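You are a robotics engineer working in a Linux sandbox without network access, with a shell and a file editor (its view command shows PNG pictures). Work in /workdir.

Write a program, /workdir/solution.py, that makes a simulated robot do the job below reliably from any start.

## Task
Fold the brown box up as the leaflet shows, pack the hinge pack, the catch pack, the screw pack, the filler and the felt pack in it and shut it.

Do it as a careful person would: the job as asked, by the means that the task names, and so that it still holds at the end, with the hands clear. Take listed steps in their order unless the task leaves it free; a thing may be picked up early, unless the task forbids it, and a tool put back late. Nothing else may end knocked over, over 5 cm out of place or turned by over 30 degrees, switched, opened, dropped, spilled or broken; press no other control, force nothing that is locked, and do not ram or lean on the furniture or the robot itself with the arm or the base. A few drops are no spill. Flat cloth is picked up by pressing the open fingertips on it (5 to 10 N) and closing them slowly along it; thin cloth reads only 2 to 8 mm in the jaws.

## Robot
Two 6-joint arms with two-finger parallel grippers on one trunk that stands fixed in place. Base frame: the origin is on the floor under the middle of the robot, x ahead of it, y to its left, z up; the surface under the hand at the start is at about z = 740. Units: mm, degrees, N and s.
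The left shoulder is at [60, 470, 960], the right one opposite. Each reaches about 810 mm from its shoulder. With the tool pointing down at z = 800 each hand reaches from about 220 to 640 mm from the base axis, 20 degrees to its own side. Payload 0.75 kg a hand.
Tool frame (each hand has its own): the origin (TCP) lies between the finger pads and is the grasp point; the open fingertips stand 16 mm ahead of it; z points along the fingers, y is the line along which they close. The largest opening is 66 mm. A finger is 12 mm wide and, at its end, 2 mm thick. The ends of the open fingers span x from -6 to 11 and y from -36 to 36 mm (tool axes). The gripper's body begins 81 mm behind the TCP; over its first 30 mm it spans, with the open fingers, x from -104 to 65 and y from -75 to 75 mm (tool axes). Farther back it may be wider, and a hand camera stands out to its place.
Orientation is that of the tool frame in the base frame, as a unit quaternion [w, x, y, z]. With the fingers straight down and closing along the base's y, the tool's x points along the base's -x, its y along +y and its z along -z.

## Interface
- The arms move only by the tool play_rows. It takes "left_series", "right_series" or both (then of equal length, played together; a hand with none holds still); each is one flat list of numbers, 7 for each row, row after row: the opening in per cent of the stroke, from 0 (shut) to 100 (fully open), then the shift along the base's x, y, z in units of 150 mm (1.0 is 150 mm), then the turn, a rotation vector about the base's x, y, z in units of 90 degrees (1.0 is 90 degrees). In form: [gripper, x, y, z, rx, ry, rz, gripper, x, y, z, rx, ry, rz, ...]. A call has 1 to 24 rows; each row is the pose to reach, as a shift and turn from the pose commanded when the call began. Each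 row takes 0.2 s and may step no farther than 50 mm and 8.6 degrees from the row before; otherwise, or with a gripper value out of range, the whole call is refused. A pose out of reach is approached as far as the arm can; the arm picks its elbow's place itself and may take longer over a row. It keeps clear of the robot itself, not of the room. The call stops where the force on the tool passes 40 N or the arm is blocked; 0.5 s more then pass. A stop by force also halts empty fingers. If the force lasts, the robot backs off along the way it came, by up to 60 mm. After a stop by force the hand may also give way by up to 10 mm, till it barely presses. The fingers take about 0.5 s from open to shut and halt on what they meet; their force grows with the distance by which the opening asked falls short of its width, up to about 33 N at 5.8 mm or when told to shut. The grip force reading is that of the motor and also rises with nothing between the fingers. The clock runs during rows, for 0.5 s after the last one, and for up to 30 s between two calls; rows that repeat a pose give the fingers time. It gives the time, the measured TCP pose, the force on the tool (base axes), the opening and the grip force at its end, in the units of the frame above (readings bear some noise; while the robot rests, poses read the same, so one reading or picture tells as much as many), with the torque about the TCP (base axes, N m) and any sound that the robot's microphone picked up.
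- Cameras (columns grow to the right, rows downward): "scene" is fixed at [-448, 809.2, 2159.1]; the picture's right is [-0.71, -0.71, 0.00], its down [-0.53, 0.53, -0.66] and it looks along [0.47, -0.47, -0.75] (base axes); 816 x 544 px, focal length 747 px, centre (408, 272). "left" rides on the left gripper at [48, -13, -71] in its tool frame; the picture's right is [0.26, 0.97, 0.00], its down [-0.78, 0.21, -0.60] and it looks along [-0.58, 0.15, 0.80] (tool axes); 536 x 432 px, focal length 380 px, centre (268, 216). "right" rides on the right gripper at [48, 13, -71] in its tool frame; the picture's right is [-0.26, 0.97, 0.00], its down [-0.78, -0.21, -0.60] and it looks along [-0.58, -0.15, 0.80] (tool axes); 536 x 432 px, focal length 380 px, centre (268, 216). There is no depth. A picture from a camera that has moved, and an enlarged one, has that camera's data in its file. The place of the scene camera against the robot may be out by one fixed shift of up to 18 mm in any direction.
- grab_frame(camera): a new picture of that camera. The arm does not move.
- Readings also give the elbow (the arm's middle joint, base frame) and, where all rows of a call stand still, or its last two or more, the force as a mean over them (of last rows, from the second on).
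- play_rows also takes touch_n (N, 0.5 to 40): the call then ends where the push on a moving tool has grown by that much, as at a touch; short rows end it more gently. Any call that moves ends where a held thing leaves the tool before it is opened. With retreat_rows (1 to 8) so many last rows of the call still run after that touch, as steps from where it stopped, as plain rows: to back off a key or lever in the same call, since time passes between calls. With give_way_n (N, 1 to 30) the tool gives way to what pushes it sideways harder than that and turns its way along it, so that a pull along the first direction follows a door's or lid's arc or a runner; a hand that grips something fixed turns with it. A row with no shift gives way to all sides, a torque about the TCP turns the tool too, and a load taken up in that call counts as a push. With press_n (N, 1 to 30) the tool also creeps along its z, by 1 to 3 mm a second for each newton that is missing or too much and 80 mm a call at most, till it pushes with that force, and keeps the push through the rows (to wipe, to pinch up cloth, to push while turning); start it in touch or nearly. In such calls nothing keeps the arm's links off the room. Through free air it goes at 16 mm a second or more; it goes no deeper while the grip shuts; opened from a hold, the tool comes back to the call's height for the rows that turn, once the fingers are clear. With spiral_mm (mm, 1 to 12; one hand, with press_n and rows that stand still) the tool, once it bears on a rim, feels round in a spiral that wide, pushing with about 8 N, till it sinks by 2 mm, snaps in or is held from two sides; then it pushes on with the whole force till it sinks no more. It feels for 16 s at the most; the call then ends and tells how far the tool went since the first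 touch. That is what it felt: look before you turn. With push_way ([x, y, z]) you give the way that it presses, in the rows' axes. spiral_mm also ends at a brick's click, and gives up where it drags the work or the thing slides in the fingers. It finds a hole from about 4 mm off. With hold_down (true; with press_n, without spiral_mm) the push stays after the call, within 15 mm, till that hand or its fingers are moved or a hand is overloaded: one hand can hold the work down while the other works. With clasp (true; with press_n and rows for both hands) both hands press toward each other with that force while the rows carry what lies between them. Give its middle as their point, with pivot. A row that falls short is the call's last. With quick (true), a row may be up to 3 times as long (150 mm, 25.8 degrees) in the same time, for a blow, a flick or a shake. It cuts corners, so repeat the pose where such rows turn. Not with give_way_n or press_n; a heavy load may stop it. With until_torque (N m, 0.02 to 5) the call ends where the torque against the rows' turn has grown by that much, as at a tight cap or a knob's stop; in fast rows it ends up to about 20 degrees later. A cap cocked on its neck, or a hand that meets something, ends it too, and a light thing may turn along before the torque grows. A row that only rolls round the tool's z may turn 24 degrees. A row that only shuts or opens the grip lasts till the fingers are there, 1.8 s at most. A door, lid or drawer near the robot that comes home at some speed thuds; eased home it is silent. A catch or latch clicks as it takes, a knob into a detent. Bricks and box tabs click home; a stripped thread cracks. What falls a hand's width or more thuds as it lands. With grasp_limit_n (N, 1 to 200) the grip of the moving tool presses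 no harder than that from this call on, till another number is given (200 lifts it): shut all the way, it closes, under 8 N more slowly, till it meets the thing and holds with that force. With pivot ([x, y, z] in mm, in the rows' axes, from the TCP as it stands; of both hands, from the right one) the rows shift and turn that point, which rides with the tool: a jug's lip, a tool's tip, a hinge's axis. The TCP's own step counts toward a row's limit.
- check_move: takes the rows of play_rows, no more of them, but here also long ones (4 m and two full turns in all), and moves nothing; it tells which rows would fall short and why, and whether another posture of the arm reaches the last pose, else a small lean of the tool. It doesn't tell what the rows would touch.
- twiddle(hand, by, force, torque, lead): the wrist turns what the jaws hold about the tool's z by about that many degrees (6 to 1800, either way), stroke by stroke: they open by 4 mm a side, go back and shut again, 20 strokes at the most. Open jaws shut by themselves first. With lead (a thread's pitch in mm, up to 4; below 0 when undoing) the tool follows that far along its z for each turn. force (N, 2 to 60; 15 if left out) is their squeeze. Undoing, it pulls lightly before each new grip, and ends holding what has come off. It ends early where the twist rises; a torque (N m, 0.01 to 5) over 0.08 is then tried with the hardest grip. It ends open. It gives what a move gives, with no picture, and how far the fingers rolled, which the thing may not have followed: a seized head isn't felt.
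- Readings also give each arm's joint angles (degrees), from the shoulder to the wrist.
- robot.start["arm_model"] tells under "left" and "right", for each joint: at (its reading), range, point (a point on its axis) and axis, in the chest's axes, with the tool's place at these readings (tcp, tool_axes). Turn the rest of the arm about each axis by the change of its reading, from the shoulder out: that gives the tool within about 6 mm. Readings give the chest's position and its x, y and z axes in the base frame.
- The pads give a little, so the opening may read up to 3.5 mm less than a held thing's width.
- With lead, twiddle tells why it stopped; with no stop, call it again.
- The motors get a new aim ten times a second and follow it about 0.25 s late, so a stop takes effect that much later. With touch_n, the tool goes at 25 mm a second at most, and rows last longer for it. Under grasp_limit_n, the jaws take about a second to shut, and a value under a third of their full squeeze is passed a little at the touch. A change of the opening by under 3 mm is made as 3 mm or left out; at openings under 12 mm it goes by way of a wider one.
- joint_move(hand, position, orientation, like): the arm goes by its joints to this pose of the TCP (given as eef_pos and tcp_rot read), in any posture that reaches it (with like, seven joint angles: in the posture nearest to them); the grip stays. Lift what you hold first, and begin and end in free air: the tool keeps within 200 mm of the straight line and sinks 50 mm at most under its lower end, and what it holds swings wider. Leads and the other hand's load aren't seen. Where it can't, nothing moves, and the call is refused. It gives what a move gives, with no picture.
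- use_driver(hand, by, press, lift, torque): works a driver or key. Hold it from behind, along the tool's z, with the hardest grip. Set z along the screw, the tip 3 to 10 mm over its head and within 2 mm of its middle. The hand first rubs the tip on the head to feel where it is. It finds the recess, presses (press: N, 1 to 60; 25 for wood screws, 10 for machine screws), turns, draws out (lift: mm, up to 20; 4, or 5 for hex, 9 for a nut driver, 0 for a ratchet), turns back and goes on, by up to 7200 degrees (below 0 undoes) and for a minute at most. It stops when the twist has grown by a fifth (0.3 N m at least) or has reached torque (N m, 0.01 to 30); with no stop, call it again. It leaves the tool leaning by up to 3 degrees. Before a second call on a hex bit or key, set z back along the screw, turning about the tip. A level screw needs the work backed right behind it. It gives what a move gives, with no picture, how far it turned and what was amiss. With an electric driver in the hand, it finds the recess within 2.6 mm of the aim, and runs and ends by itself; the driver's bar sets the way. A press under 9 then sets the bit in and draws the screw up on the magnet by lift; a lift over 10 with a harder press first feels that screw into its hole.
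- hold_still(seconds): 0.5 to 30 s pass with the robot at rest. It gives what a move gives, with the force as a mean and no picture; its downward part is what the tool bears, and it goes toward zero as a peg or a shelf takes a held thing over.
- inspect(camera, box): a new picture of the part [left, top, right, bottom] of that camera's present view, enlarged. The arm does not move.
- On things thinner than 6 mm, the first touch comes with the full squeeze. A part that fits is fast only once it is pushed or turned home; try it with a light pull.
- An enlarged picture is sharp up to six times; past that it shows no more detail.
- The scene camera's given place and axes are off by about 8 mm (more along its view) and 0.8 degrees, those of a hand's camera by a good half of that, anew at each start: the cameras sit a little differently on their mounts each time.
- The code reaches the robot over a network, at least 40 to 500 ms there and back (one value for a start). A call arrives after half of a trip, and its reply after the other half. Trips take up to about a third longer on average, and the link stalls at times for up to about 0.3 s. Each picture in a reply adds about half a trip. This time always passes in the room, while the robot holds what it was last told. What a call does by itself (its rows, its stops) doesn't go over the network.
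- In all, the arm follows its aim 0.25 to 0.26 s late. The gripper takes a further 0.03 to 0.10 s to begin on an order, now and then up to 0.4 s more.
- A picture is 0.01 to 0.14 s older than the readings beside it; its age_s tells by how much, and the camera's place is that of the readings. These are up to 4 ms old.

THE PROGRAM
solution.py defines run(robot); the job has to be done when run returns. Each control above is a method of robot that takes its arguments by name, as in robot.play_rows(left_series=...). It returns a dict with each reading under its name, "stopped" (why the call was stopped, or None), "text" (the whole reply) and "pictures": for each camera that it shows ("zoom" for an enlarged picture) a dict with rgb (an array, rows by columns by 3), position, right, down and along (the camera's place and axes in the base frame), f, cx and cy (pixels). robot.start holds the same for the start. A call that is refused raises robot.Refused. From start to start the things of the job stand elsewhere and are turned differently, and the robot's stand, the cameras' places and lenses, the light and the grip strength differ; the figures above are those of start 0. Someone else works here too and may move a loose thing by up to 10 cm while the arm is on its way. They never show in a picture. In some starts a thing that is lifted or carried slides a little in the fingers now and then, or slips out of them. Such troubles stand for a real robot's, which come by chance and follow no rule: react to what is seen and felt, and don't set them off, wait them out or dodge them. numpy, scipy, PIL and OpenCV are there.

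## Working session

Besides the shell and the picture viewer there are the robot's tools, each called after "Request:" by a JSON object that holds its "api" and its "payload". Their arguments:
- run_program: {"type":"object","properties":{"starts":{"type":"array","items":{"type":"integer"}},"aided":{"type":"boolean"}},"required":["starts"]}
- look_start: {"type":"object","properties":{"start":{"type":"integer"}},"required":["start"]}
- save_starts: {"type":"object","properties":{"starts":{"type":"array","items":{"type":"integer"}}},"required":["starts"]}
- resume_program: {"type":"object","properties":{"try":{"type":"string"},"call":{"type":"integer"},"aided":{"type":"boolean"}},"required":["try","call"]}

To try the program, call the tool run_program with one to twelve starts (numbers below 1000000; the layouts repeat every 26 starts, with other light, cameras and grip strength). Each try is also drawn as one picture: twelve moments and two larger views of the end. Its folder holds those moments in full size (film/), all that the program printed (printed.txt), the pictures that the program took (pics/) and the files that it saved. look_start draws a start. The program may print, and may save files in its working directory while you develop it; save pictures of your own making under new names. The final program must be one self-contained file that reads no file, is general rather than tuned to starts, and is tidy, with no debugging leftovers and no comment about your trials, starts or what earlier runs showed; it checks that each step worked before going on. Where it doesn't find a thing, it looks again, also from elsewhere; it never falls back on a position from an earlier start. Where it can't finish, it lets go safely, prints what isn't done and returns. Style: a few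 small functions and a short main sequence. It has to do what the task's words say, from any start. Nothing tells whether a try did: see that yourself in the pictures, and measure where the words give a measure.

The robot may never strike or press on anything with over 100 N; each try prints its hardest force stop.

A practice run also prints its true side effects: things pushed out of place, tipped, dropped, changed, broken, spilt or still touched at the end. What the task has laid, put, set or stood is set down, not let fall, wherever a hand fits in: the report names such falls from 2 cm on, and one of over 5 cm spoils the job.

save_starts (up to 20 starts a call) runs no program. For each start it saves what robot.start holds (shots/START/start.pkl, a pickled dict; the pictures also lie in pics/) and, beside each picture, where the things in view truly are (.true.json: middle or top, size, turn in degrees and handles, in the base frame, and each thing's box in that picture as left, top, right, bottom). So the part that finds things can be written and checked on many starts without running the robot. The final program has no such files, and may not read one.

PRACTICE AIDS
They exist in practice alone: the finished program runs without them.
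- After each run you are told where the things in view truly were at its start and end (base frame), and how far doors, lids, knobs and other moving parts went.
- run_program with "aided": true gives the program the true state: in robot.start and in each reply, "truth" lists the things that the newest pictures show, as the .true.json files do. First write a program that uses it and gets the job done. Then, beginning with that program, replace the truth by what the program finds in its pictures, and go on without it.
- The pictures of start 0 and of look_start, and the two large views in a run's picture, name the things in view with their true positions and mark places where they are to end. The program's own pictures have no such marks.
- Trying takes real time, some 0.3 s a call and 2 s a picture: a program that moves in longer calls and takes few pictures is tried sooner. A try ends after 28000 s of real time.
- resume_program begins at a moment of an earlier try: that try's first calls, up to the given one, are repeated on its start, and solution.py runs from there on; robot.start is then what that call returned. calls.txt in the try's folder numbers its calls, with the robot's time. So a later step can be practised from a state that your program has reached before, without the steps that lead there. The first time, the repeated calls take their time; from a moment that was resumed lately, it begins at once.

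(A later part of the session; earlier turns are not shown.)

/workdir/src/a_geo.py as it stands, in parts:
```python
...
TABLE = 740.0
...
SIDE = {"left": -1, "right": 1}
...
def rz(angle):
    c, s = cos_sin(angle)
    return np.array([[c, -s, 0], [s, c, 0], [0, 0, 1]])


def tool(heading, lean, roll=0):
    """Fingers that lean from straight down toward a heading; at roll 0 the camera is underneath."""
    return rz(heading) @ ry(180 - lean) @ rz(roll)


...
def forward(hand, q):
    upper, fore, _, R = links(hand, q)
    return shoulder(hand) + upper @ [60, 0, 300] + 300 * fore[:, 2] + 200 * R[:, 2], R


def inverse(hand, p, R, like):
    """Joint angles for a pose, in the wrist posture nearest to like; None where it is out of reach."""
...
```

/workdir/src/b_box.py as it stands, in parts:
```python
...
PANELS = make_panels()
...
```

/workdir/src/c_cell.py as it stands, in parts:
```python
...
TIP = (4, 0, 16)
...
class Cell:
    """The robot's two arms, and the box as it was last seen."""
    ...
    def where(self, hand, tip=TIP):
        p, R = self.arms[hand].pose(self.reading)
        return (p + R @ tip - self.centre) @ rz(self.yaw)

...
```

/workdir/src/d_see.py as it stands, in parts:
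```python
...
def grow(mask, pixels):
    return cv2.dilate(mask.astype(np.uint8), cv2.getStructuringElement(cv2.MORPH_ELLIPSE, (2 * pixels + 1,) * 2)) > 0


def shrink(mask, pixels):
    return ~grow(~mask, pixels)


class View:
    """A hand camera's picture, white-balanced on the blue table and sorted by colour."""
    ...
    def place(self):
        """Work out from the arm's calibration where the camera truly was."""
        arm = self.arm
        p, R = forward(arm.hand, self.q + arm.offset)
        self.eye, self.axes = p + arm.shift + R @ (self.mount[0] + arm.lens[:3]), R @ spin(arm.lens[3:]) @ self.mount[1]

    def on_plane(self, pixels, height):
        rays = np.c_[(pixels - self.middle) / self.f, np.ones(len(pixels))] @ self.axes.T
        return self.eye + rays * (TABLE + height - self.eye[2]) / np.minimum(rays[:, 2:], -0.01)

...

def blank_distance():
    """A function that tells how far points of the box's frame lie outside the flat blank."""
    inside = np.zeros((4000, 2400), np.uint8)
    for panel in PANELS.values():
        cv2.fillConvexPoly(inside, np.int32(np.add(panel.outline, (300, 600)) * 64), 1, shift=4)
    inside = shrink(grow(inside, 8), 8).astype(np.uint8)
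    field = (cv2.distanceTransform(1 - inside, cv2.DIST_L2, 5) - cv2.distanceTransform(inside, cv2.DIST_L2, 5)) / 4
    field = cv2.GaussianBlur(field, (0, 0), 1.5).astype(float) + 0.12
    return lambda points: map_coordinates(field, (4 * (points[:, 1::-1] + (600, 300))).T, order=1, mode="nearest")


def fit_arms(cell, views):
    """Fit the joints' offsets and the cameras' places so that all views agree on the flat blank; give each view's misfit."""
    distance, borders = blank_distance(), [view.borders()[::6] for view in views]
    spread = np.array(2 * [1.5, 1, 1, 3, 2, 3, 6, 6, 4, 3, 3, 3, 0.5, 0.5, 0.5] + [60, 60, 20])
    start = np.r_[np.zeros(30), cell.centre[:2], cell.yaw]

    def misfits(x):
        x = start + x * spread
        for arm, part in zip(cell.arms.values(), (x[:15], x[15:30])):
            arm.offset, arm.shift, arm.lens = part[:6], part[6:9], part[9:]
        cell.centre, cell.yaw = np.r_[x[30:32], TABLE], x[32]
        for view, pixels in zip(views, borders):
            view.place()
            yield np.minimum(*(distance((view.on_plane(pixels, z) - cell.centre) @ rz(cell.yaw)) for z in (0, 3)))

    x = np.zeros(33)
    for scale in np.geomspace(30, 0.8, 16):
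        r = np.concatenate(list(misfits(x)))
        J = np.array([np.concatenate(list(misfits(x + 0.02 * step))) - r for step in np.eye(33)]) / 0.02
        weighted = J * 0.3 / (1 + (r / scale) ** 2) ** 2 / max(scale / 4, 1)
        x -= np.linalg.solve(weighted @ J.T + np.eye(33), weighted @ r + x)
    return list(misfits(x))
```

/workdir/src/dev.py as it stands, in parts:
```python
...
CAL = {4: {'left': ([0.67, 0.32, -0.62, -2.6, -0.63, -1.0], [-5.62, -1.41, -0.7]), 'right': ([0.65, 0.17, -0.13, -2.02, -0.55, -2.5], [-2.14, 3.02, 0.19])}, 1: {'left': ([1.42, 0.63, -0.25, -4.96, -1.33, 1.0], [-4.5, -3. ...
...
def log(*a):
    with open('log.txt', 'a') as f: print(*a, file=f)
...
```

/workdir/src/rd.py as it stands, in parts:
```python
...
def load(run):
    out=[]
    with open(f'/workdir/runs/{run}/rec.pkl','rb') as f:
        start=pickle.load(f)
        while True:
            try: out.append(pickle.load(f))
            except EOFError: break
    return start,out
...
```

```bash
cd /workdir/src; cat f_tray.py g_lid.py h_packs.py
```

```text
# ---------------------------------------------------------------- steps 2 to 5: the tray

def slide(cell, x, y):
    """Press on the flat blank with both hands and push it until it lies square at this place."""
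    spots = {"left": (60, tool(-65, 32)), "right": (-230, tool(55, 25))}

    def both(height, **more):
        return {hand: cell.at((0, spot, height), R, lowest(R), **more) for hand, (spot, R) in spots.items()}

    for hand, way in both(110).items():
        cell.jump(hand, way)
    cell.move(free=True, **{hand: [way] for hand, way in both(12, gap=0).items()})
    first = both(3, force=-10 * UP)
    cell.move(8, **{hand: [way._replace(force=None), way] for hand, way in first.items()})
    path = [both(3) for _ in shifting(cell, x, y)]
    force = {hand: 4 * unit(path[-1][hand].p - first[hand].p) - 10 * UP for hand in SIDE}
    cell.move(12, **{hand: [ways[hand]._replace(force=force[hand]) for ways in path] for hand in SIDE})
    for hand in SIDE: say(cell, hand, 'slid')  #dev
    cell.rise(110, *SIDE)


def fold_side(cell, s):
    hand, t = ("left", 1) if s < 0 else ("right", -1)
    R, holder = (tool(-90, 28), tool(80, 42)) if s < 0 else (tool(90, 42), tool(-85, 42))
    edge = Edge(cell, hand, ("side", s), 25 if s < 0 else -50, 53.5, R)
    spot = (20, 0) if s < 0 else (-5, -20)
    cell.move(**{hand: [edge.at(0, 6, 8, -120)], OTHER[hand]: [cell.at((*spot, 130), holder)]})
    hold(cell, OTHER[hand], *spot, holder, 30)
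    crease_up(cell, edge)
    cell.rise(10, OTHER[hand])
    hold(cell, OTHER[hand], -20 * s, -40 * t, holder, 25, 20)
    edge.crease[1] = 45 * t
    edge.bend_over(150, 11, 14)
    cell.rise(110, OTHER[hand])


def on_side(s, height, y, inward=0, angle=85):
    """A point on a side wall that stands almost upright."""
    R, shift = panel_frame(("side", s), {("side", s): angle})
    return R @ [s * (101.5 + height), y, inward] + shift


def fold_ear(cell, s, t):
    """One hand pinches the side wall while the other's shut fingers sweep its ear round."""
    hand = "left" if t > 0 else "right"
    other, holder = OTHER[hand], spin([0, 5 * s, 0]) @ tool(90 * t, 41)

    def sweep(angle, radius=42, height=36):
        c, n = cos_sin(angle)
        y, inward = 98.2 + radius * c + 1.5 * n + 6 * np.clip(4 * n, -1, 1), radius * n - 1.5 * c - 9 * np.clip(4 * c, -1, 1)
        return cell.at(on_side(s, height, t * y, inward), tool(-90 * t, 28), gap=0)

    cell.move(free=True, **{other: [cell.at(on_side(s, 90, -50 * t), holder, gap=33)], hand: [sweep(-45, 56, 90)]})
    cell.move(15, free=True, **{other: [cell.at(on_side(s, 34, -20 * t), holder)], hand: [sweep(-45, 56)]})
    cell.settle(*SIDE, within=1.5)
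    cell.move(**{other: [Way(gap=0)] * 3 + [Way(force=-8 * UP)]})
    say(cell, other, 'pinched')  #dev
    cell.move(8, **{hand: [sweep(a, np.interp(a, (-30, 15, 45), (54, 46, 42))) for a in np.linspace(-30, 154, 13)]})
    cell.wait(8)
    say(cell, hand, 'held')  #dev
    cell.move(10, **{hand: [sweep(a) for a in (130, 110, 90, 72)]})
    cell.move(**{other: [cell.at(on_side(s, 34, -20 * t, 0, 90), tool(90 * t, 41), force=(0, 0, 0))] * 2})
    cell.move(**{other: [Way(gap=33)] * 2})
    cell.rise(60, *SIDE)


def tilted(angle):
    """Fingers that close along y and lean toward +y."""
    return spin([angle, 0, 0]) @ tool(0, 0)


def pry_front(cell):
    edge = Edge(cell, "left", "front", 0, 111, tool(0, 0))
    cell.move(left=[cell.at((0, 170, 130), tool(-90, 28))], right=[cell.at((0, -45, 120), tool(80, 35))])
    cell.jump("left", edge.at(0, 10, 8, -110))
    hold(cell, "right", 0, -45, tool(80, 35), 25)
    edge.come_down(10, 90)
    edge.pry(3.5, [(2, 10, 0, 22), (4.5, 12, 0, 20), (10, 22, 0, 15), (16, 33, -1, 10), (24, 42, -3, 6), (33, 48, -7, 2),
                   (45, 50, -12, 0), (60, 50, -18, 0), (75, 45, -20, 0)])
    edge.move([edge.at(a, 45, radius) for a, radius in ((60, -20), (45, -18), (30, -10), (15, 12))], 12)


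def roll_front(cell):
    """Stand the front wall up and roll its inner wall over the ears, till the left hand pinches both walls."""
    def push_up(angle):
        point, inward = outside("inner", 0, 188, {"front": angle}, 1)
        return cell.at(point, tilted(-42), gap=0, force=2.5 * inward)

    def push_over(angle):
        """The leading fingertip on the inner wall, and the other finger clear of the front wall's top."""
        lean = np.interp(angle, (15, 60, 90, 120), (42, 25, 15, 0))
        gap = np.interp(angle, (10, 30, 60, 90), (0, 22, 54, 46))
        spot = np.interp(angle, (30, 90, 150), (188, 195, 208))
        top, (c, s) = min(90, 0.75 * angle), cos_sin(angle)
        point = outside("inner", 0, spot, {"front": 90, "top": top, "inner": angle - top})[0]
        return cell.at(point, tilted(-lean), (4, -gap / 2 - 1, 16), gap, (0, -max(7 * c, 0) - 3 * (angle < 100), -7 * s))

    cell.move(8, left=[cell.at(point, tilted(-42), gap=0) for point in ((0, 226, 22), (0, 222, 8), (0, 200, 7))])
    say(cell, 'left', 'under')  #dev
    cell.against("left", [push_up(a) for a in np.linspace(12, 90, 8)], 12)
    say(cell, 'left', 'front')  #dev
    for A in np.arange(5, 151, 5).reshape(-1, 5):  #dev
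        cell.against("left", [push_over(a) for a in A], 8)
        say(cell, 'left', f'roll {A[-1]}')  #dev
    cell.against("left", [on_front(cell, 10, gap=44, force=(0, 0, 0))], 6)
    say(cell, 'left', 'low')  #dev
    cell.move(left=[Way()])
    cell.move(left=[Way(gap=0)] * 6)
    say(cell, 'left', 'closed')  #dev
    cell.move(limit=13, left=[Way()] * 3)
    say(cell, 'left', 'eased')  #dev
    if not 7 < cell.reading["left_opening"] < 11 and not FAKE:
        raise Trouble("the inner wall has not come down")


def press_tabs(cell):
    """Press the roll down beside the left hand's pinch, and squeeze, so that the tabs click into their slots."""
    at = lambda x, y, z, **more: cell.at((x, y, z), tool(22, 45, -90), **more)
    cell.rise(110, "right")
    cell.move(right=[at(-84, -20, 120)])
    cell.move(free=True, right=[at(-89, 80, 100), at(-74, 97, 68)])
    cell.settle("right")
    cell.move(4, right=[at(-74, 97, 58, force=-3 * UP), Way(force=-42 * UP), Way()], left=[Way(force=(0, 0, 0))])
    say(cell, 'right', 'pressed')  #dev
    for gap in (0, 20, 0):
        cell.move(limit=200, left=[Way(gap=gap)] * 4)
        say(cell, 'left', 'squeezed')  #dev
    cell.move(4, right=[Way(force=(0, 0, 0)), at(-78, 97, 68)])
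    cell.move(right=[Way(gap=14)] * 3 + [at(-105, 85, 95), at(-80, -60, 130)])
    release(cell, "left")
# ---------------------------------------------------------------- steps 6 to 8: the lid

def behind(angle, radius):
    """A point at this angle above the table and this distance from the back wall's crease."""
    c, s = cos_sin(angle)
    return np.array([0, -101.5 - radius * c, 1.5 + radius * s])


def raise_lid(cell):
    """Step 6: stand the back wall and the lid up, then lay them back to work on the lid's wings and flap."""
    def carry(angle, pull=0, gap=0, radius=282):
        force = pull * (behind(angle, 1) - behind(angle, 0))
        return cell.at(behind(angle, radius), tilted(np.clip(80 - angle, 8, 62)), (4, 0, 0), gap, force)

    drag(cell, 400, 10)
    cell.move(8, left=[on_front(cell, tilt=7)], right=[carry(25, gap=66, radius=350), carry(13, gap=66, radius=335)])
    say(cell, 'left', 'tilted')  #dev
    cell.move(10, free=True, right=[carry(13, gap=66, radius=280)])
    cell.move(right=[Way(gap=0)] * 3)
    say(cell, 'right', 'flap')  #dev
    assert FAKE or cell.reading['right_opening'] > 0.5  #dev
    release(cell, "left")
    hold(cell, "left", 0, -25, tool(-90, 42), 22)
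    for a, pull in ((17, 5), (17, 10), (22, 10), (28, 10), (35, 10), (45, 8), (55, 8), (70, 6), (80, 6), (90, 6)):
        cell.against("right", [carry(a, pull)], 15)
        say(cell, 'right', f'up {a}')  #dev
    zoom(cell, (0, -100, 120), 200)  #dev
    for a in (70, 55, 40, 25, 15, 9):
        cell.against("right", [carry(a, 6)], 20)
        say(cell, 'right', f'down {a}')  #dev
    cell.against("right", [carry(9)])
    cell.move(right=[Way(gap=50)] * 3)
    cell.move(12, right=[carry(15, gap=50), carry(18, gap=50, radius=335)])
    say(cell, 'right', 'laid')  #dev
    cell.rise(70, "right")
    cell.move(right=[cell.at((0, -330, 190), tool(0, 0))])
    hold(cell, "right", 0, -190, tool(0, 0), 6, 130)
    cell.wait(8)
    say(cell, 'right', 'flat')  #dev
    cell.rise(120, "right")
    say(cell, 'right', 'rest')  #dev
    cell.rise(100, "left")


def fold_wing(cell, s):
    edge = Edge(cell, "right", ("wing", s), -262, 45, tool(90, 28 if s < 0 else 42))
    cell.move(right=[edge.at(0, 6, 8, -120)], left=[cell.at((0, -150, 130), tool(-90, 42))])
    hold(cell, "left", -25 * s, -235, tool(-90, 42), 28, 130)
    crease_up(cell, edge)
    true_look(cell); assert FAKE or cell.angles['wing', s] > 12  #dev
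    edge.bend_over(160, 6, 12)
    cell.rise(120, "left")


def fold_flap(cell):
    edge = Edge(cell, "right", "flap", -15, 45.2, tool(0, 25))
    cell.move(right=[edge.at(0, 6, 8, -120)], left=[cell.at((0, -150, 130), tool(-90, 42))])
    hold(cell, "left", 5, -255, tool(-90, 45), 28, 130)
    crease_up(cell, edge)
    edge.bend_over(105, 5, 4)
    cell.rise(120, "left")


def shut(cell):
    """Step 8: swing the lid over, bend its flap in behind the front wall, and press it home."""
    L = tilted(-55)

    def under(angle, radius, lean=60):
        return cell.at(behind(angle, radius), tilted(lean), gap=0)

    def astride(angle, push=0, back=89):
        """The upper fingertip on the lid, the lower one behind the back wall."""
        point = outside("lid", 0, -211, {"back": back, "lid": angle})[0]
        lean = min(np.degrees(np.arccos((point[1] + 105) / 66)), 62)
        return cell.at(point, tilted(lean), (4, 34, 16), 66, (0, push, 0))

    def corner(lid, lean, gap=45, down=0, push=0, back=43):
        """The left hand astride the flap's crease: one fingertip on the lid, the other in front of the flap."""
        point = outside("lid", 0, back - 347.8, {"back": 89, "lid": lid})[0]
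        return cell.at(point, tilted(-lean), (4, -gap / 2 - 1, 16), gap, (0, -push, -down))

    pinch_front(cell)
    cell.jump("right", under(35, 330, 55))
    cell.move(right=[under(20, 350, 60), under(7.5, 310, 63)])
    cell.move(8, left=[on_front(cell, tilt=10)])
    say(cell, 'left', 'tilted')  #dev
    cell.move(10, right=[under(9.5, 230, 63)])
    say(cell, 'right', 'under')  #dev
    cell.move(10, right=[under(20, 230, 72)])
    say(cell, 'right', 'under')  #dev
    cell.move(8, left=[on_front(cell)])
    release(cell, "left", 30, 52)
    cell.move(12, left=[cell.at((0, 130, 75), L), cell.at((0, 118, 46), L, gap=0), cell.at((0, 104, 46), L)])
    say(cell, 'left', 'backstop')  #dev
    for way in (under(20, 230, 72), under(35, 228, 72), under(50, 222, 72), under(65, 210, 70), under(72, 165, 65), under(72, 112, 62)):
        cell.move(12, right=[way])
        say(cell, 'right', 'stroke')  #dev
    for way in (astride(0, back=72), astride(0, back=72), astride(0, back=85), astride(15), astride(30)):
        cell.move(6, right=[way])
        say(cell, 'right', 'astride')  #dev
    zoom(cell, (0, 0, 60), 200)  #dev
    for a in (40, 50, 58, 65):
        cell.move(6, right=[astride(a, 3)])
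        say(cell, 'right', f'astride {a}')  #dev
    zoom(cell, (0, 0, 60), 170)  #dev
    true_look(cell)  #dev
    assert FAKE or 72 > cell.angles['lid'] > 55  #dev
    cell.move(12, free=True, left=[cell.at((0, 150, 46), L), cell.at((0, 150, 180), tilted(-25), gap=45), corner(48, 0, back=12)])
    say(cell, 'left', 'over', (4, -23.5, 16))  #dev
    cell.move(6, left=[corner(66, 0, down=1, back=30)])
    say(cell, 'left', 'on lid', (4, -23.5, 16))  #dev
    for lid, lean, back, push in ((67, 5, 35, 3), (68, 8, 40, 5), (69, 11, 45, 7), (75, 16, 45, 7), (82, 22, 44, 7)):
        cell.move(4, left=[corner(lid, lean, 45, 2, push, back)], right=[astride(65, push)])
        say(cell, 'left', f'flap {lid}', (4, -23.5, 16))  #dev
    zoom(cell, (0, 0, 60), 170)  #dev
    cell.move(6, left=[corner(82, 12, 45, 2), corner(82, 5, 66, 2), corner(82, 5, 66, 2)], right=[astride(65, 1)])
    say(cell, 'left', 'let go', (4, -34, 16))  #dev
    cell.move(5, left=[corner(91, 5, 66, 5)])
    cell.wait(10)
    say(cell, 'left', 'home', (4, -34, 16))  #dev
    cell.move(8, right=[Way(force=(0, 0, 0)), cell.at((0, -110, 100), tilted(30))])
    cell.rise(60, "left")
    say(cell, 'left', 'off')  #dev
    cell.rise(100, "left", "right")
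    for i in range(3):  #dev
        cell.wait(20); true_look(cell)  #dev
    zoom(cell, (0, 0, 60), 170)  #dev
# ---------------------------------------------------------------- the things to pack

def grip(centre, R, height=0, gap=None):
    """The fingertips beside a thing, or this high over that place."""
    return Way(np.array([*centre[:2], TABLE + 6 + height]) - R @ TIP, R, gap, np.zeros(3))


def carry(cell, hand, name, centre, R, goal, goal_R, height):
    """Pick a thing up and set it down elsewhere; tell whether it stayed in the fingers."""
    width = PACKS[name].size[1]
    held = lambda: abs(cell.reading[hand + "_opening"] - width + 2) < 5
    cell.move(free=True, **{hand: [grip(centre, R, 70, min(66, width + 18)), grip(centre, R, 24)]})
    cell.settle(hand, within=1.5)
    cell.move(10, free=True, **{hand: [grip(centre, R)]})
    cell.move(limit=15, **{hand: [Way(gap=0)] * 4})
    say(cell, hand, 'grip ' + name)  #dev
    for ways in ([grip(centre, R, height)], [grip(goal, goal_R, height)], [grip(goal, goal_R, 24)]):
        if held():
            cell.move(free=True, **{hand: ways})
    if held():
        cell.settle(hand, within=1.5)
        cell.move(8, **{hand: [grip(goal, goal_R, -1.5)]})
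    say(cell, hand, 'set ' + name)  #dev
    arrived = held()
    cell.move(limit=200, **{hand: [Way(gap=width + 8)] * 3})
    cell.rise(95, hand)
    return arrived


def pack(cell, name):
    centre, yaw = find_pack(cell, name)
    hand = "left" if centre[1] > 0 else "right"
    x, y, heading = PACKS[name].spot
    goal, R = cell.place((x, y * np.sign(centre[1]), 0)), tool(cell.yaw + heading, 0)
    carry(cell, hand, name, centre, tool(wrap(yaw, 180), 0), goal, R, 72)
```

```bash
cd /workdir/src; for f in t1.py t3.py t4.py fake.py lib.py mk.sh lg.sh tr.py rd.py; do echo "### $f"; cat $f; done; echo '### c1'; cat /tmp/c1.py
```

```text
### t1.py
def run(robot):
    cell = Cell(Rec(robot, '042_start1', 249))
    for h, A in cell.arms.items():
        A.offset, A.shift = map(np.array, CAL[1][h]); A.take_over(cell.reading)
    cell.centre, cell.yaw = np.array([419., -12, 740]), -4
    cell.angles = {('side', 1): 90, ('side', -1): 90, 'front': 90, 'top': 90, 'inner': 90, **{('ear', s, t): 90 for s in (1, -1) for t in (1, -1)}}
    cell.jump('left', cell.at((0, 120, 130), tool(-90, 20)))
    cell.jump('right', cell.at((0, -200, 130), tool(0, 0)))
    true_look(cell)
    raise_lid(cell); true_look(cell)
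    drag(cell, 395, 145); release(cell, 'left'); true_look(cell)
    fold_wing(cell, -1); true_look(cell)
    fold_wing(cell, 1); true_look(cell)
    fold_flap(cell); true_look(cell); zoom(cell, (0, -150, 30), 220)
    if FAKE: cell.angles['flap'] = 55
    cell.move(right=[cell.at((0, -400, 200), tool(0, 0))])
    drag(cell, 400, 0); release(cell, 'left'); true_look(cell)
    for name in ("hinge pack", "felt pack", "catch pack", "screw pack", "filler"):
        cell.move(left=[cell.at((0, 300, 150), tool(0, 0))], right=[cell.at((0, -400, 150), tool(0, 0))])
        pack(cell, name)
    cell.move(right=[cell.at((0, -400, 150), tool(0, 0))])
    true_look(cell); zoom(cell, (0, 0, 30), 150)
    shut(cell)
### t3.py
def run(robot):
    cell = Cell(Rec(robot))
    n = 1 if abs(robot.start['left_eef_pos'][0] - pickle.load(open('/workdir/shots/1/start.pkl', 'rb'))['left_eef_pos'][0]) < 2 else 4
    for h, A in cell.arms.items():
        A.offset, A.shift = map(np.array, CAL[n][h]); A.take_over(cell.reading)
    def look(**fake):
        true_look(cell)
        if FAKE: cell.angles.update(fake)
    look()
    if FAKE: b = things(cell)['brown box']; cell.centre, cell.yaw = np.r_[b['centre'][:2], TABLE], wrap(b['yaw'] - 180)
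    slide(cell, 405, -5); look()
    for s in (-1, 1):
        fold_side(cell, s); look(); cell.angles['side', s] = 88
    for s, t in ((1, -1), (-1, -1), (-1, 1), (1, 1)):
        fold_ear(cell, s, t); look(); cell.angles['ear', s, t] = 85
    pry_front(cell); look()
    roll_front(cell)
    cell.angles.update(front=90, top=90, inner=90)
    press_tabs(cell); look(); log(cell.heard); zoom(cell, (0, 0, 30), 200)
### t4.py
def run(robot):
    cell = Cell(Rec(robot))
    for h, A in cell.arms.items():
        A.offset, A.shift = map(np.array, CAL[1][h]); A.take_over(cell.reading)
    cell.centre, cell.yaw = np.array([417.7, -4, 740]), -4
    cell.angles = {('side', 1): 90, ('side', -1): 90, **{('ear', s, t): 90 for s in (1, -1) for t in (1, -1)}}
    cell.jump('left', cell.at((0, 170, 130), tool(-90, 28)))
    cell.jump('right', cell.at((0, -45, 120), tool(80, 35)))
    true_look(cell)
    pry_front(cell); true_look(cell)
    roll_front(cell)
    cell.angles.update(front=90, top=90, inner=90)
    press_tabs(cell); true_look(cell); log(cell.heard); zoom(cell, (0, 0, 30), 200)
### fake.py
"""Kinematic stand-in for the robot: catches reach errors, near collisions and typos before a real try."""
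import sys,pickle,json,inspect,numpy as np
sys.path.insert(0,'/workdir/dev')
from geom import hand_parts,poly_dist,cKDTree,Rot,nearest,margin,inverse,SIDE
class Fake:
    class Refused(Exception): pass
    def __init__(s,n,g):
        s.start=pickle.load(open(f'/workdir/shots/{n}/start.pkl','rb'));s.start['truth']=json.load(open(f'/workdir/shots/{n}/pics/000_scene.true.json'))['things'];s.G=g;g['FAKE']=s
        s.P={h:(np.array(s.start[h+'_eef_pos']),Rot.from_quat(np.roll(s.start[h+'_tcp_rot'],-1)).as_matrix()) for h in SIDE};s.t=0;s.g={h:100 for h in SIDE};s.q={h:inverse(h,*s.P[h]) for h in SIDE};s.n=0
    def reply(s):
        r=dict(s.start,text='clock',clock=s.t,pictures={},stopped=None);s.n+=1
        for h,(p,R) in s.P.items():
            sag,play=s.G['sag_and_play'](h,s.q[h]);q=s.q[h]+sag;p,R=s.G['forward'](h,q)
            r[h+'_eef_pos']=list(p);r[h+'_tcp_rot']=list(np.roll(Rot.from_matrix(R).as_quat(),1));r[h+'_joint angles']=list(np.insert(q,2,0));r[h+'_opening']=s.g[h]*.66
        return r
    def play_rows(s,left_series=None,right_series=None,**k):
        for h,x in(('left',left_series),('right',right_series)):
            if not x: continue
            x=np.reshape(x,(-1,7));p0,R0=s.P[h];assert len(x)<=24
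            for r in x:
                p,R=p0+150*r[1:4],Rot.from_rotvec(r[4:]*np.pi/2).as_matrix()@R0;pp,RR=s.P[h]
                assert np.linalg.norm(p-pp)<=50 and np.degrees(Rot.from_matrix(R@RR.T).magnitude())<=8.6,'row too long';assert 0<=r[0]<=100
                q=nearest(h,p,R,s.q[h])
                if q is None or np.abs(q-s.q[h]).max()>25: print('JOINTS',s.n,h,s.q[h],q)
                s.P[h]=(p,R);s.g[h]=r[0];s.q[h]=s.q[h] if q is None else q
        s.t+=.2*len(left_series or right_series)/7+.7;return s.reply()
    def joint_move(s,hand,position,orientation,like=None):
        s.P[hand]=(np.array(position),Rot.from_quat(np.roll(orientation,-1)).as_matrix());s.q[hand]=nearest(hand,*s.P[hand],np.delete(like,2));s.t+=3;return s.reply()
    def hold_still(s,seconds): s.t+=seconds;return s.reply()
    def grab_frame(s,camera): return dict(s.reply(),pictures={camera:s.start['pictures'][camera]})
    def inspect(s,camera,box): return s.grab_frame(camera)
    def check(s,c,rows):
        low={};G=s.G;tag='/'.join(f'{f.function}:{f.lineno}' for f in inspect.stack()[2:6][::-1] if f.function not in('move','against','<module>','run'))
        def note(k,v): low[k]=min(low.get(k,1e9),v)
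        n=max(map(len,rows.values()));q={h:c.arms[h].q for h in SIDE};B=G['rz'](c.yaw);fr={k:G['panel_frame'](k,c.angles) for k in G['PANELS']}
        for i in list(range(0,n-1,2))+[n-1]:
            parts={}
            for h in SIDE:
                p,R,g,f=rows[h][min(i,len(rows[h])-1)] if h in rows else c.arms[h].aim
                qq=nearest(h,p-c.arms[h].shift,R,q[h])
                if qq is None: print('UNREACHABLE',tag,h,p,inverse(h,p,R));continue
                q[h]=qq;parts[h]=hand_parts(h,p,R,g,qq)
                if h not in rows: continue
                note(h[0]+' joints',margin(qq));note(h[0]+' sing',abs(qq[4]));note(h[0]+' reach',(605-np.linalg.norm(p-200*R[:,2]-G['shoulder'](h)))/2)
                for k,P in parts[h].items():
                    note(f'{h[0]} {k} platform',np.hypot(np.maximum(P[:,0]-170,0),np.maximum(P[:,2]-833,0)).min()-10)
                    if k in('f+','f-'): continue
                    note(f'{h[0]} {k} table',P[:,2].min()-740)
                    for nme,(Rp,t) in fr.items(): note(f'{h[0]} {k} {nme}',poly_dist(((P-c.centre)@B-t)@Rp,G['PANELS'][nme].outline).min())
            if len(parts)==2:
                T=cKDTree(np.vstack(list(parts['left'].values())));note('hands',T.query(np.vstack(list(parts['right'].values())))[0].min()-15)
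        bad={k:round(v) for k,v in low.items() if v<8}
        if bad: print(s.n,tag,bad)
if __name__=='__main__':
    g={};exec(compile(open('/workdir/solution.py').read(),'solution.py','exec'),g);f=Fake(int(sys.argv[1]),g)
    import os;os.makedirs('/tmp/fk',exist_ok=True);os.chdir('/tmp/fk');g['run'](f);print('fake ok',f.t,f.n)
### lib.py
"""loads the sources for offline work"""
import pickle,json,time,sys
for f in 'a_geo b_box dev c_cell d_see e_moves f_tray g_lid h_packs'.split(): exec(compile(open(f'/workdir/src/{f}.py').read(),f,'exec'))
np.set_printoptions(suppress=True,precision=2,linewidth=200)
### mk.sh
#!/bin/bash
cd /workdir/src; for f in "$@"; do cat $f.py; echo; echo; done > ../solution.py
### lg.sh
#!/bin/bash
exec /workdir/dev/lg.sh "$@"
### tr.py
"""truth angles and tips after each call: tr.py run a b hand"""
import sys;from rd import *
from scipy.spatial.transform import Rotation as Ro
start,C=load(sys.argv[1]);h=sys.argv[4]
for i in range(int(sys.argv[2]),min(len(C),int(sys.argv[3]))):
    n,k,r=C[i]
    if 'clock' not in r: print(i+1,n);continue
    T=r.get('truth') or [];R=Ro.from_quat(np.roll(r[h+'_tcp_rot'],-1)).as_matrix()
    print(i+1,n[:4],len(k.get(h+'_series',[]))//7,(r[h+'_eef_pos']+R@[4,0,16]-[0,0,740]).round(),np.round(r[h+'_ft_force']),r[h+'_opening'],' '.join(f"{''.join(w[0] for w in t['name'][10:].split())}={t['now']:.0f}" for t in T if abs(t.get('now',0))>.5))
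### rd.py
import pickle,sys,numpy as np
np.set_printoptions(suppress=True,precision=1,linewidth=200)
def load(run):
    out=[]
    with open(f'/workdir/runs/{run}/rec.pkl','rb') as f:
        start=pickle.load(f)
        while True:
            try: out.append(pickle.load(f))
            except EOFError: break
    return start,out
if __name__=='__main__':
    start,C=load(sys.argv[1]);h=sys.argv[4]
    for i in range(int(sys.argv[2]),int(sys.argv[3])):
        n,k,r=C[i]
        if 'clock' not in r: print(i+1,n);continue
        s=np.reshape(k.get(h+'_series',[0]*7),(-1,7))
        print(i+1,n,len(s),s[-1,1:4]*150,r['clock'],r[h+'_eef_pos'],r[h+'_ft_force'],r[h+'_torque'],r[h+'_joint angles'])
### c1
exec(open('/workdir/src/lib.py').read())
class R: pass
for n in (1,4):
    L=[e for e in pickle.load(open(f'/workdir/runs/004_start{n}/log.pkl','rb')) if e['kind']=='pic']
    r=R();r.start=L[0]['read'];
    for h in SIDE: r.start.setdefault(h+'_finger_force',0);r.start.setdefault(h+'_opening',66)
    cell=Cell(r);T={t['name']:t for e in L for t in e['truth']};b=T['brown box']
    if n==1: print(L[0]['pic']['right'],L[0]['pic']['position'])
    for sub in (slice(None),slice(0,None,2),slice(1,None,2)):
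        cell=Cell(r)
        t=time.time();V=[View(cell.arms[e['cam']],e['read'],{k:np.array(v) for k,v in e['pic'].items()}) for e in L][sub]
        cell.centre=np.r_[b['centre'][0]+15,b['centre'][1]-15,740];cell.yaw=b['yaw']-180+3
        t1=time.time();M=fit_arms(cell,V);print(n,t1-t,time.time()-t1,cell.centre,cell.yaw,b['centre'],b['yaw'],np.array([np.median(abs(m)) for m in M if len(m)]).max(),np.median(abs(np.concatenate(M))),np.median(np.concatenate(M)))
        for h,A in cell.arms.items():
            e=[]
            for p,Rr in(((405,0,743),tool(90*SIDE[h],42)),((405,-200*SIDE[h],743),tool(0,0)),((560,-50*SIDE[h],743),tool(90*SIDE[h],42)),((250,-30*SIDE[h],743),tool(90*SIDE[h],28))):
                q=inverse(h,np.array(p)-Rr@TIP,Rr,[0,0,90,0,70,0]);f=lambda o,s:(lambda p,R:p+R@TIP+s)(*forward(h,q+o));e+=[f(A.offset,A.shift)-f(*CAL[n][h])]
            print('  ',h,A.offset,A.shift,A.lens,np.array(e).round(1).tolist())
        if sub==slice(None):
            import matplotlib;matplotlib.use('Agg');import matplotlib.pyplot as plt
            P=np.vstack([(v.on_plane(v.borders()[::6],3)-cell.centre)@rz(cell.yaw) for v in V]);m=np.concatenate(M)
            plt.figure(1,(16,14));plt.subplot(2,1,1+(n==4));plt.scatter(P[:,1],P[:,0],c=m,s=6,vmin=-2,vmax=2,cmap='jet');plt.axis([-450,260,-200,200]);plt.colorbar();plt.savefig('/tmp/a.png',bbox_inches='tight')
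```

```bash
cd /workdir/src; python3 - <<'E'
s=open('d_see.py').read()
a=s.index('def blank_distance')
s=s[:a]+'''def blank_distance():
    """A function that tells how far points of the box's frame lie outside the flat blank."""
    inside = np.zeros((4000, 2400), np.uint8)
    for panel in PANELS.values():
        cv2.fillConvexPoly(inside, np.int32(np.add(panel.outline, (300, 600)) * 64), 1, shift=4)
    inside = shrink(grow(inside, 8), 8).astype(np.uint8)
    field = (cv2.distanceTransform(1 - inside, cv2.DIST_L2, 5) - cv2.distanceTransform(inside, cv2.DIST_L2, 5)) / 4
    field = cv2.GaussianBlur(field, (0, 0), 1.5).astype(float) + 0.12
    return lambda points: map_coordinates(field, (4 * (points[:, 1::-1] + (600, 300))).T, order=1, mode="nearest")


def fit_arms(cell, views):
    """Fit the joints' offsets and the cameras' places so that all views agree on the flat blank; give the misfits."""
    distance, borders = blank_distance(), [view.borders()[::6] for view in views]
    spread = np.array(2 * [1.5, 1, 1, 3, 2, 3, 6, 6, 4, 3, 3, 3, 0.5, 0.5, 0.5] + [60, 60, 20])
    start = np.r_[np.zeros(30), cell.centre[:2], cell.yaw]

    def seen(x, height):
        x = start + x * spread
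        for arm, part in zip(cell.arms.values(), (x[:15], x[15:30])):
            arm.offset, arm.shift, arm.lens = part[:6], part[6:9], part[9:]
        cell.centre, cell.yaw = np.r_[x[30:32], TABLE], x[32]
        for view in views:
            view.place()
        return (np.vstack([v.on_plane(pixels, height) for v, pixels in zip(views, borders)]) - cell.centre) @ rz(cell.yaw)

    x = np.zeros(33)
    for scale in np.geomspace(30, 0.8, 20):
        low, high = seen(x, 0), seen(x, 3)
        misfit = np.minimum(distance(low), distance(high))
        points = np.where((misfit < distance(low))[:, None], high, low)
        slope = np.transpose([distance(points + step) - distance(points - step) for step in 0.5 * np.eye(3)])
        J = np.array([((seen(x + 0.001 * step, 3) - high) * slope).sum(1) for step in np.eye(33)]) / 0.001
        weighted = J * 0.1 / (1 + (misfit / scale) ** 2) ** 2 / max(scale / 2, 1) ** 2
        x -= np.linalg.solve(weighted @ J.T + np.eye(33), weighted @ misfit + x)
    return np.minimum(distance(seen(x, 0)), distance(seen(x, 3)))
'''
open('d_see.py','w').write(s)
E
cat > /tmp/c1.py <<'E'
exec(open('/workdir/src/lib.py').read())
class R: pass
IM=[]
for n in (1,4):
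    L=[e for e in pickle.load(open(f'/workdir/runs/004_start{n}/log.pkl','rb')) if e['kind']=='pic']
    r=R();r.start=L[0]['read'];
    for h in SIDE: r.start.setdefault(h+'_finger_force',0);r.start.setdefault(h+'_opening',66)
    cell=Cell(r);T={t['name']:t for e in L for t in e['truth']};b=T['brown box']
    if n==1: print(L[0]['pic']['right'],L[0]['pic']['position'])
    for sub in (slice(None),slice(0,None,2),slice(1,None,2)):
        cell=Cell(r)
        t=time.time();V=[View(cell.arms[e['cam']],e['read'],{k:np.array(v) for k,v in e['pic'].items()}) for e in L][sub]
        cell.centre=np.r_[b['centre'][0]+15,b['centre'][1]-15,740];cell.yaw=b['yaw']-180+3
        t1=time.time();M=fit_arms(cell,V);print(n,round(t1-t,1),round(time.time()-t1,1),cell.centre,round(cell.yaw,2),b['centre'],b['yaw'],np.percentile(abs(M),[50,75,90]),np.median(M))
        for h,A in cell.arms.items():
            e=[]
            for p,Rr in(((405,0,743),tool(90*SIDE[h],42)),((405,-200*SIDE[h],743),tool(0,0)),((560,-50*SIDE[h],743),tool(90*SIDE[h],42)),((250,-30*SIDE[h],743),tool(90*SIDE[h],28))):
                q=inverse(h,np.array(p)-Rr@TIP,Rr,[0,0,90,0,70,0]);f=lambda o,s:(lambda p,R:p+R@TIP+s)(*forward(h,q+o));e+=[f(A.offset,A.shift)-f(*CAL[n][h])]
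            print('  ',h,A.offset,A.shift,A.lens,np.array(e).round(1).tolist())
        if sub==slice(None):
            P=np.vstack([(v.on_plane(v.borders()[::6],3)-cell.centre)@rz(cell.yaw) for v in V])
            im=np.full((700,1400,3),255,np.uint8);C=cv2.applyColorMap(np.uint8(np.clip(M*64+128,0,255))[:,None],cv2.COLORMAP_JET)[:,0]
            for p,c in zip(P,C): cv2.circle(im,(int(2*p[1]+900),int(2*p[0]+350)),2,c.tolist(),-1)
            IM.append(im)
cv2.imwrite('/tmp/a.png',np.vstack(IM))
E
python3 /tmp/c1.py
```

```text
[ 0.9   0.42 -0.1 ] [391.6 305.2 985.1]
1 3.1 6.5 [415.36  17.53 740.  ] -10.02 [407.0, 13.0, 741.0] 170.0 [ 0.65  1.76 70.45] -0.01784703150355124
   left [ 1.03  0.53 -0.4  -5.07 -1.31  0.83] [-1.16 -1.22  2.41] [ 1.06 -1.81 -4.32 -0.03  0.1   0.01] [[7.4, 3.8, 0.6], [6.5, 4.0, 0.3], [7.2, 5.4, 0.8], [7.0, 2.4, 0.4]]
   right [-0.26 -0.06 -0.46  1.83 -1.98 -3.71] [ 1.22  1.03 -0.69] [-0.25 -3.68  5.86 -0.46 -0.25 -0.01] [[8.1, 3.5, 0.2], [9.6, 3.3, 0.2], [8.4, 4.2, 0.2], [8.2, 2.7, 0.2]]
1 2.5 4.4 [415.58  17.44 740.  ] -10.02 [407.0, 13.0, 741.0] 170.0 [ 0.64  1.95 71.03] -0.018415880728497962
   left [ 1.    0.55 -0.48 -5.06 -1.25  0.81] [-1.15 -1.28  2.  ] [ 0.97 -2.04 -4.58 -0.1   0.11  0.02] [[7.7, 3.5, 0.5], [6.8, 4.0, 0.1], [7.4, 5.4, 0.6], [7.2, 2.0, 0.2]]
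   right [-0.27 -0.02 -0.49  1.82 -1.97 -3.69] [1.22 1.08 0.02] [ 0.04 -3.36  5.89 -0.45 -0.26 -0.02] [[8.2, 3.4, 0.6], [9.7, 3.3, 0.6], [8.4, 4.1, 0.5], [8.3, 2.7, 0.7]]
1 2.4 5.2 [414.25  18.34 740.  ] -9.97 [407.0, 13.0, 741.0] 170.0 [ 0.56  1.52 69.33] 0.03075039400491133
   left [ 1.11  0.38 -0.19 -5.07 -1.36  0.77] [-1.06 -0.47  1.75] [ 2.04 -0.98 -4.02  0.13 -0.1  -0.02] [[6.5, 4.6, 0.4], [5.6, 4.8, 0.1], [6.5, 5.6, 0.7], [6.2, 3.6, 0.2]]
   right [-0.09  0.23 -0.57  1.87 -2.06 -3.62] [ 1.14  0.26 -0.64] [-0.44 -3.58  3.61 -0.56 -0.21 -0.01] [[6.7, 3.5, -2.0], [8.7, 3.7, -1.6], [6.8, 4.8, -2.3], [7.0, 2.4, -1.6]]
4 2.4 9.8 [498.5   21.72 740.  ] -2.28 [494.0, 23.0, 741.0] 178.0 [ 0.52  1.12 69.52] -0.05562678126422438
   left [ 0.9   0.13 -0.57 -2.61 -0.66 -0.63] [-0.22 -1.13 -1.33] [-4.03  4.85  3.94  0.08 -0.27 -0.07] [[3.9, -1.3, 1.0], [4.7, -1.4, 0.7], [4.3, -1.9, 1.2], [3.9, -0.8, 0.8]]
   right [ 0.55  0.13 -0.24 -2.07 -0.54 -2.68] [ 0.33  0.99 -0.13] [ 3.54  0.29  2.92  0.23 -0.43 -0.07] [[3.8, -2.1, 0.6], [3.7, -2.2, 0.4], [3.7, -2.6, 0.6], [3.6, -1.6, 0.4]]
4 2.4 3.9 [498.34  21.83 740.  ] -2.23 [494.0, 23.0, 741.0] 178.0 [ 0.47  1.19 67.72] -0.05318104409463932
   left [ 0.85  0.26 -0.62 -2.6  -0.66 -0.63] [-0.18 -1.4  -1.02] [-3.81  4.58  2.88  0.07 -0.24 -0.07] [[4.2, -1.2, 0.3], [4.9, -1.3, 0.2], [4.4, -1.7, 0.4], [4.3, -0.8, 0.2]]
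   right [ 0.55  0.18 -0.29 -2.07 -0.48 -2.75] [ 0.29  1.26 -0.1 ] [ 3.39  0.04  2.74  0.21 -0.41 -0.06] [[3.7, -1.7, 0.5], [3.7, -1.9, 0.3], [3.6, -2.4, 0.5], [3.6, -1.1, 0.3]]
4 1.6 3.7 [498.24  21.44 740.  ] -2.28 [494.0, 23.0, 741.0] 178.0 [ 0.46  0.98 72.38] -0.008885203177923191
   left [ 0.93  0.05 -0.48 -2.63 -0.69 -0.53] [-0.26 -0.88 -2.22] [-3.91  3.97  4.07  0.02 -0.38 -0.05] [[3.5, -1.1, 0.4], [4.3, -1.2, 0.1], [3.9, -1.9, 0.7], [3.5, -0.3, 0.1]]
   right [ 0.56  0.11 -0.32 -2.08 -0.44 -2.65] [ 0.37  0.74 -2.42] [ 3.77  0.56  1.02  0.26 -0.42 -0.06] [[3.9, -1.8, -1.0], [4.0, -2.2, -1.4], [3.8, -2.6, -1.0], [3.6, -1.3, -1.3]]
```

```bash
cd /workdir/src; python3 - <<'E'
import pickle
s=pickle.load(open('/workdir/shots/1/start.pkl','rb'))
p=s['pictures']['left'];print({k:(v if k!='rgb' else v.shape) for k,v in p.items()});print(s['left_tcp_rot'],s['left_joint angles'],s['left_eef_pos'])
E
```

```text
{'position': array([ 232.8,   59.5, 1141.7]), 'right': array([-0.2566,  0.9664,  0.0124]), 'down': array([0.7795, 0.1994, 0.5938]), 'along': array([ 0.5714,  0.162 , -0.8046]), 'f': 379.7, 'cx': 268.0, 'cy': 216.0, 'age_s': 0.021, 'rgb': (432, 536, 3)}
[-0.003, 0.0, 1.0, 0.005] [60.9, 20.6, 0.0, 59.6, 0.0, 100.5, 60.9] [280.8, 73.1, 1071.5]
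```

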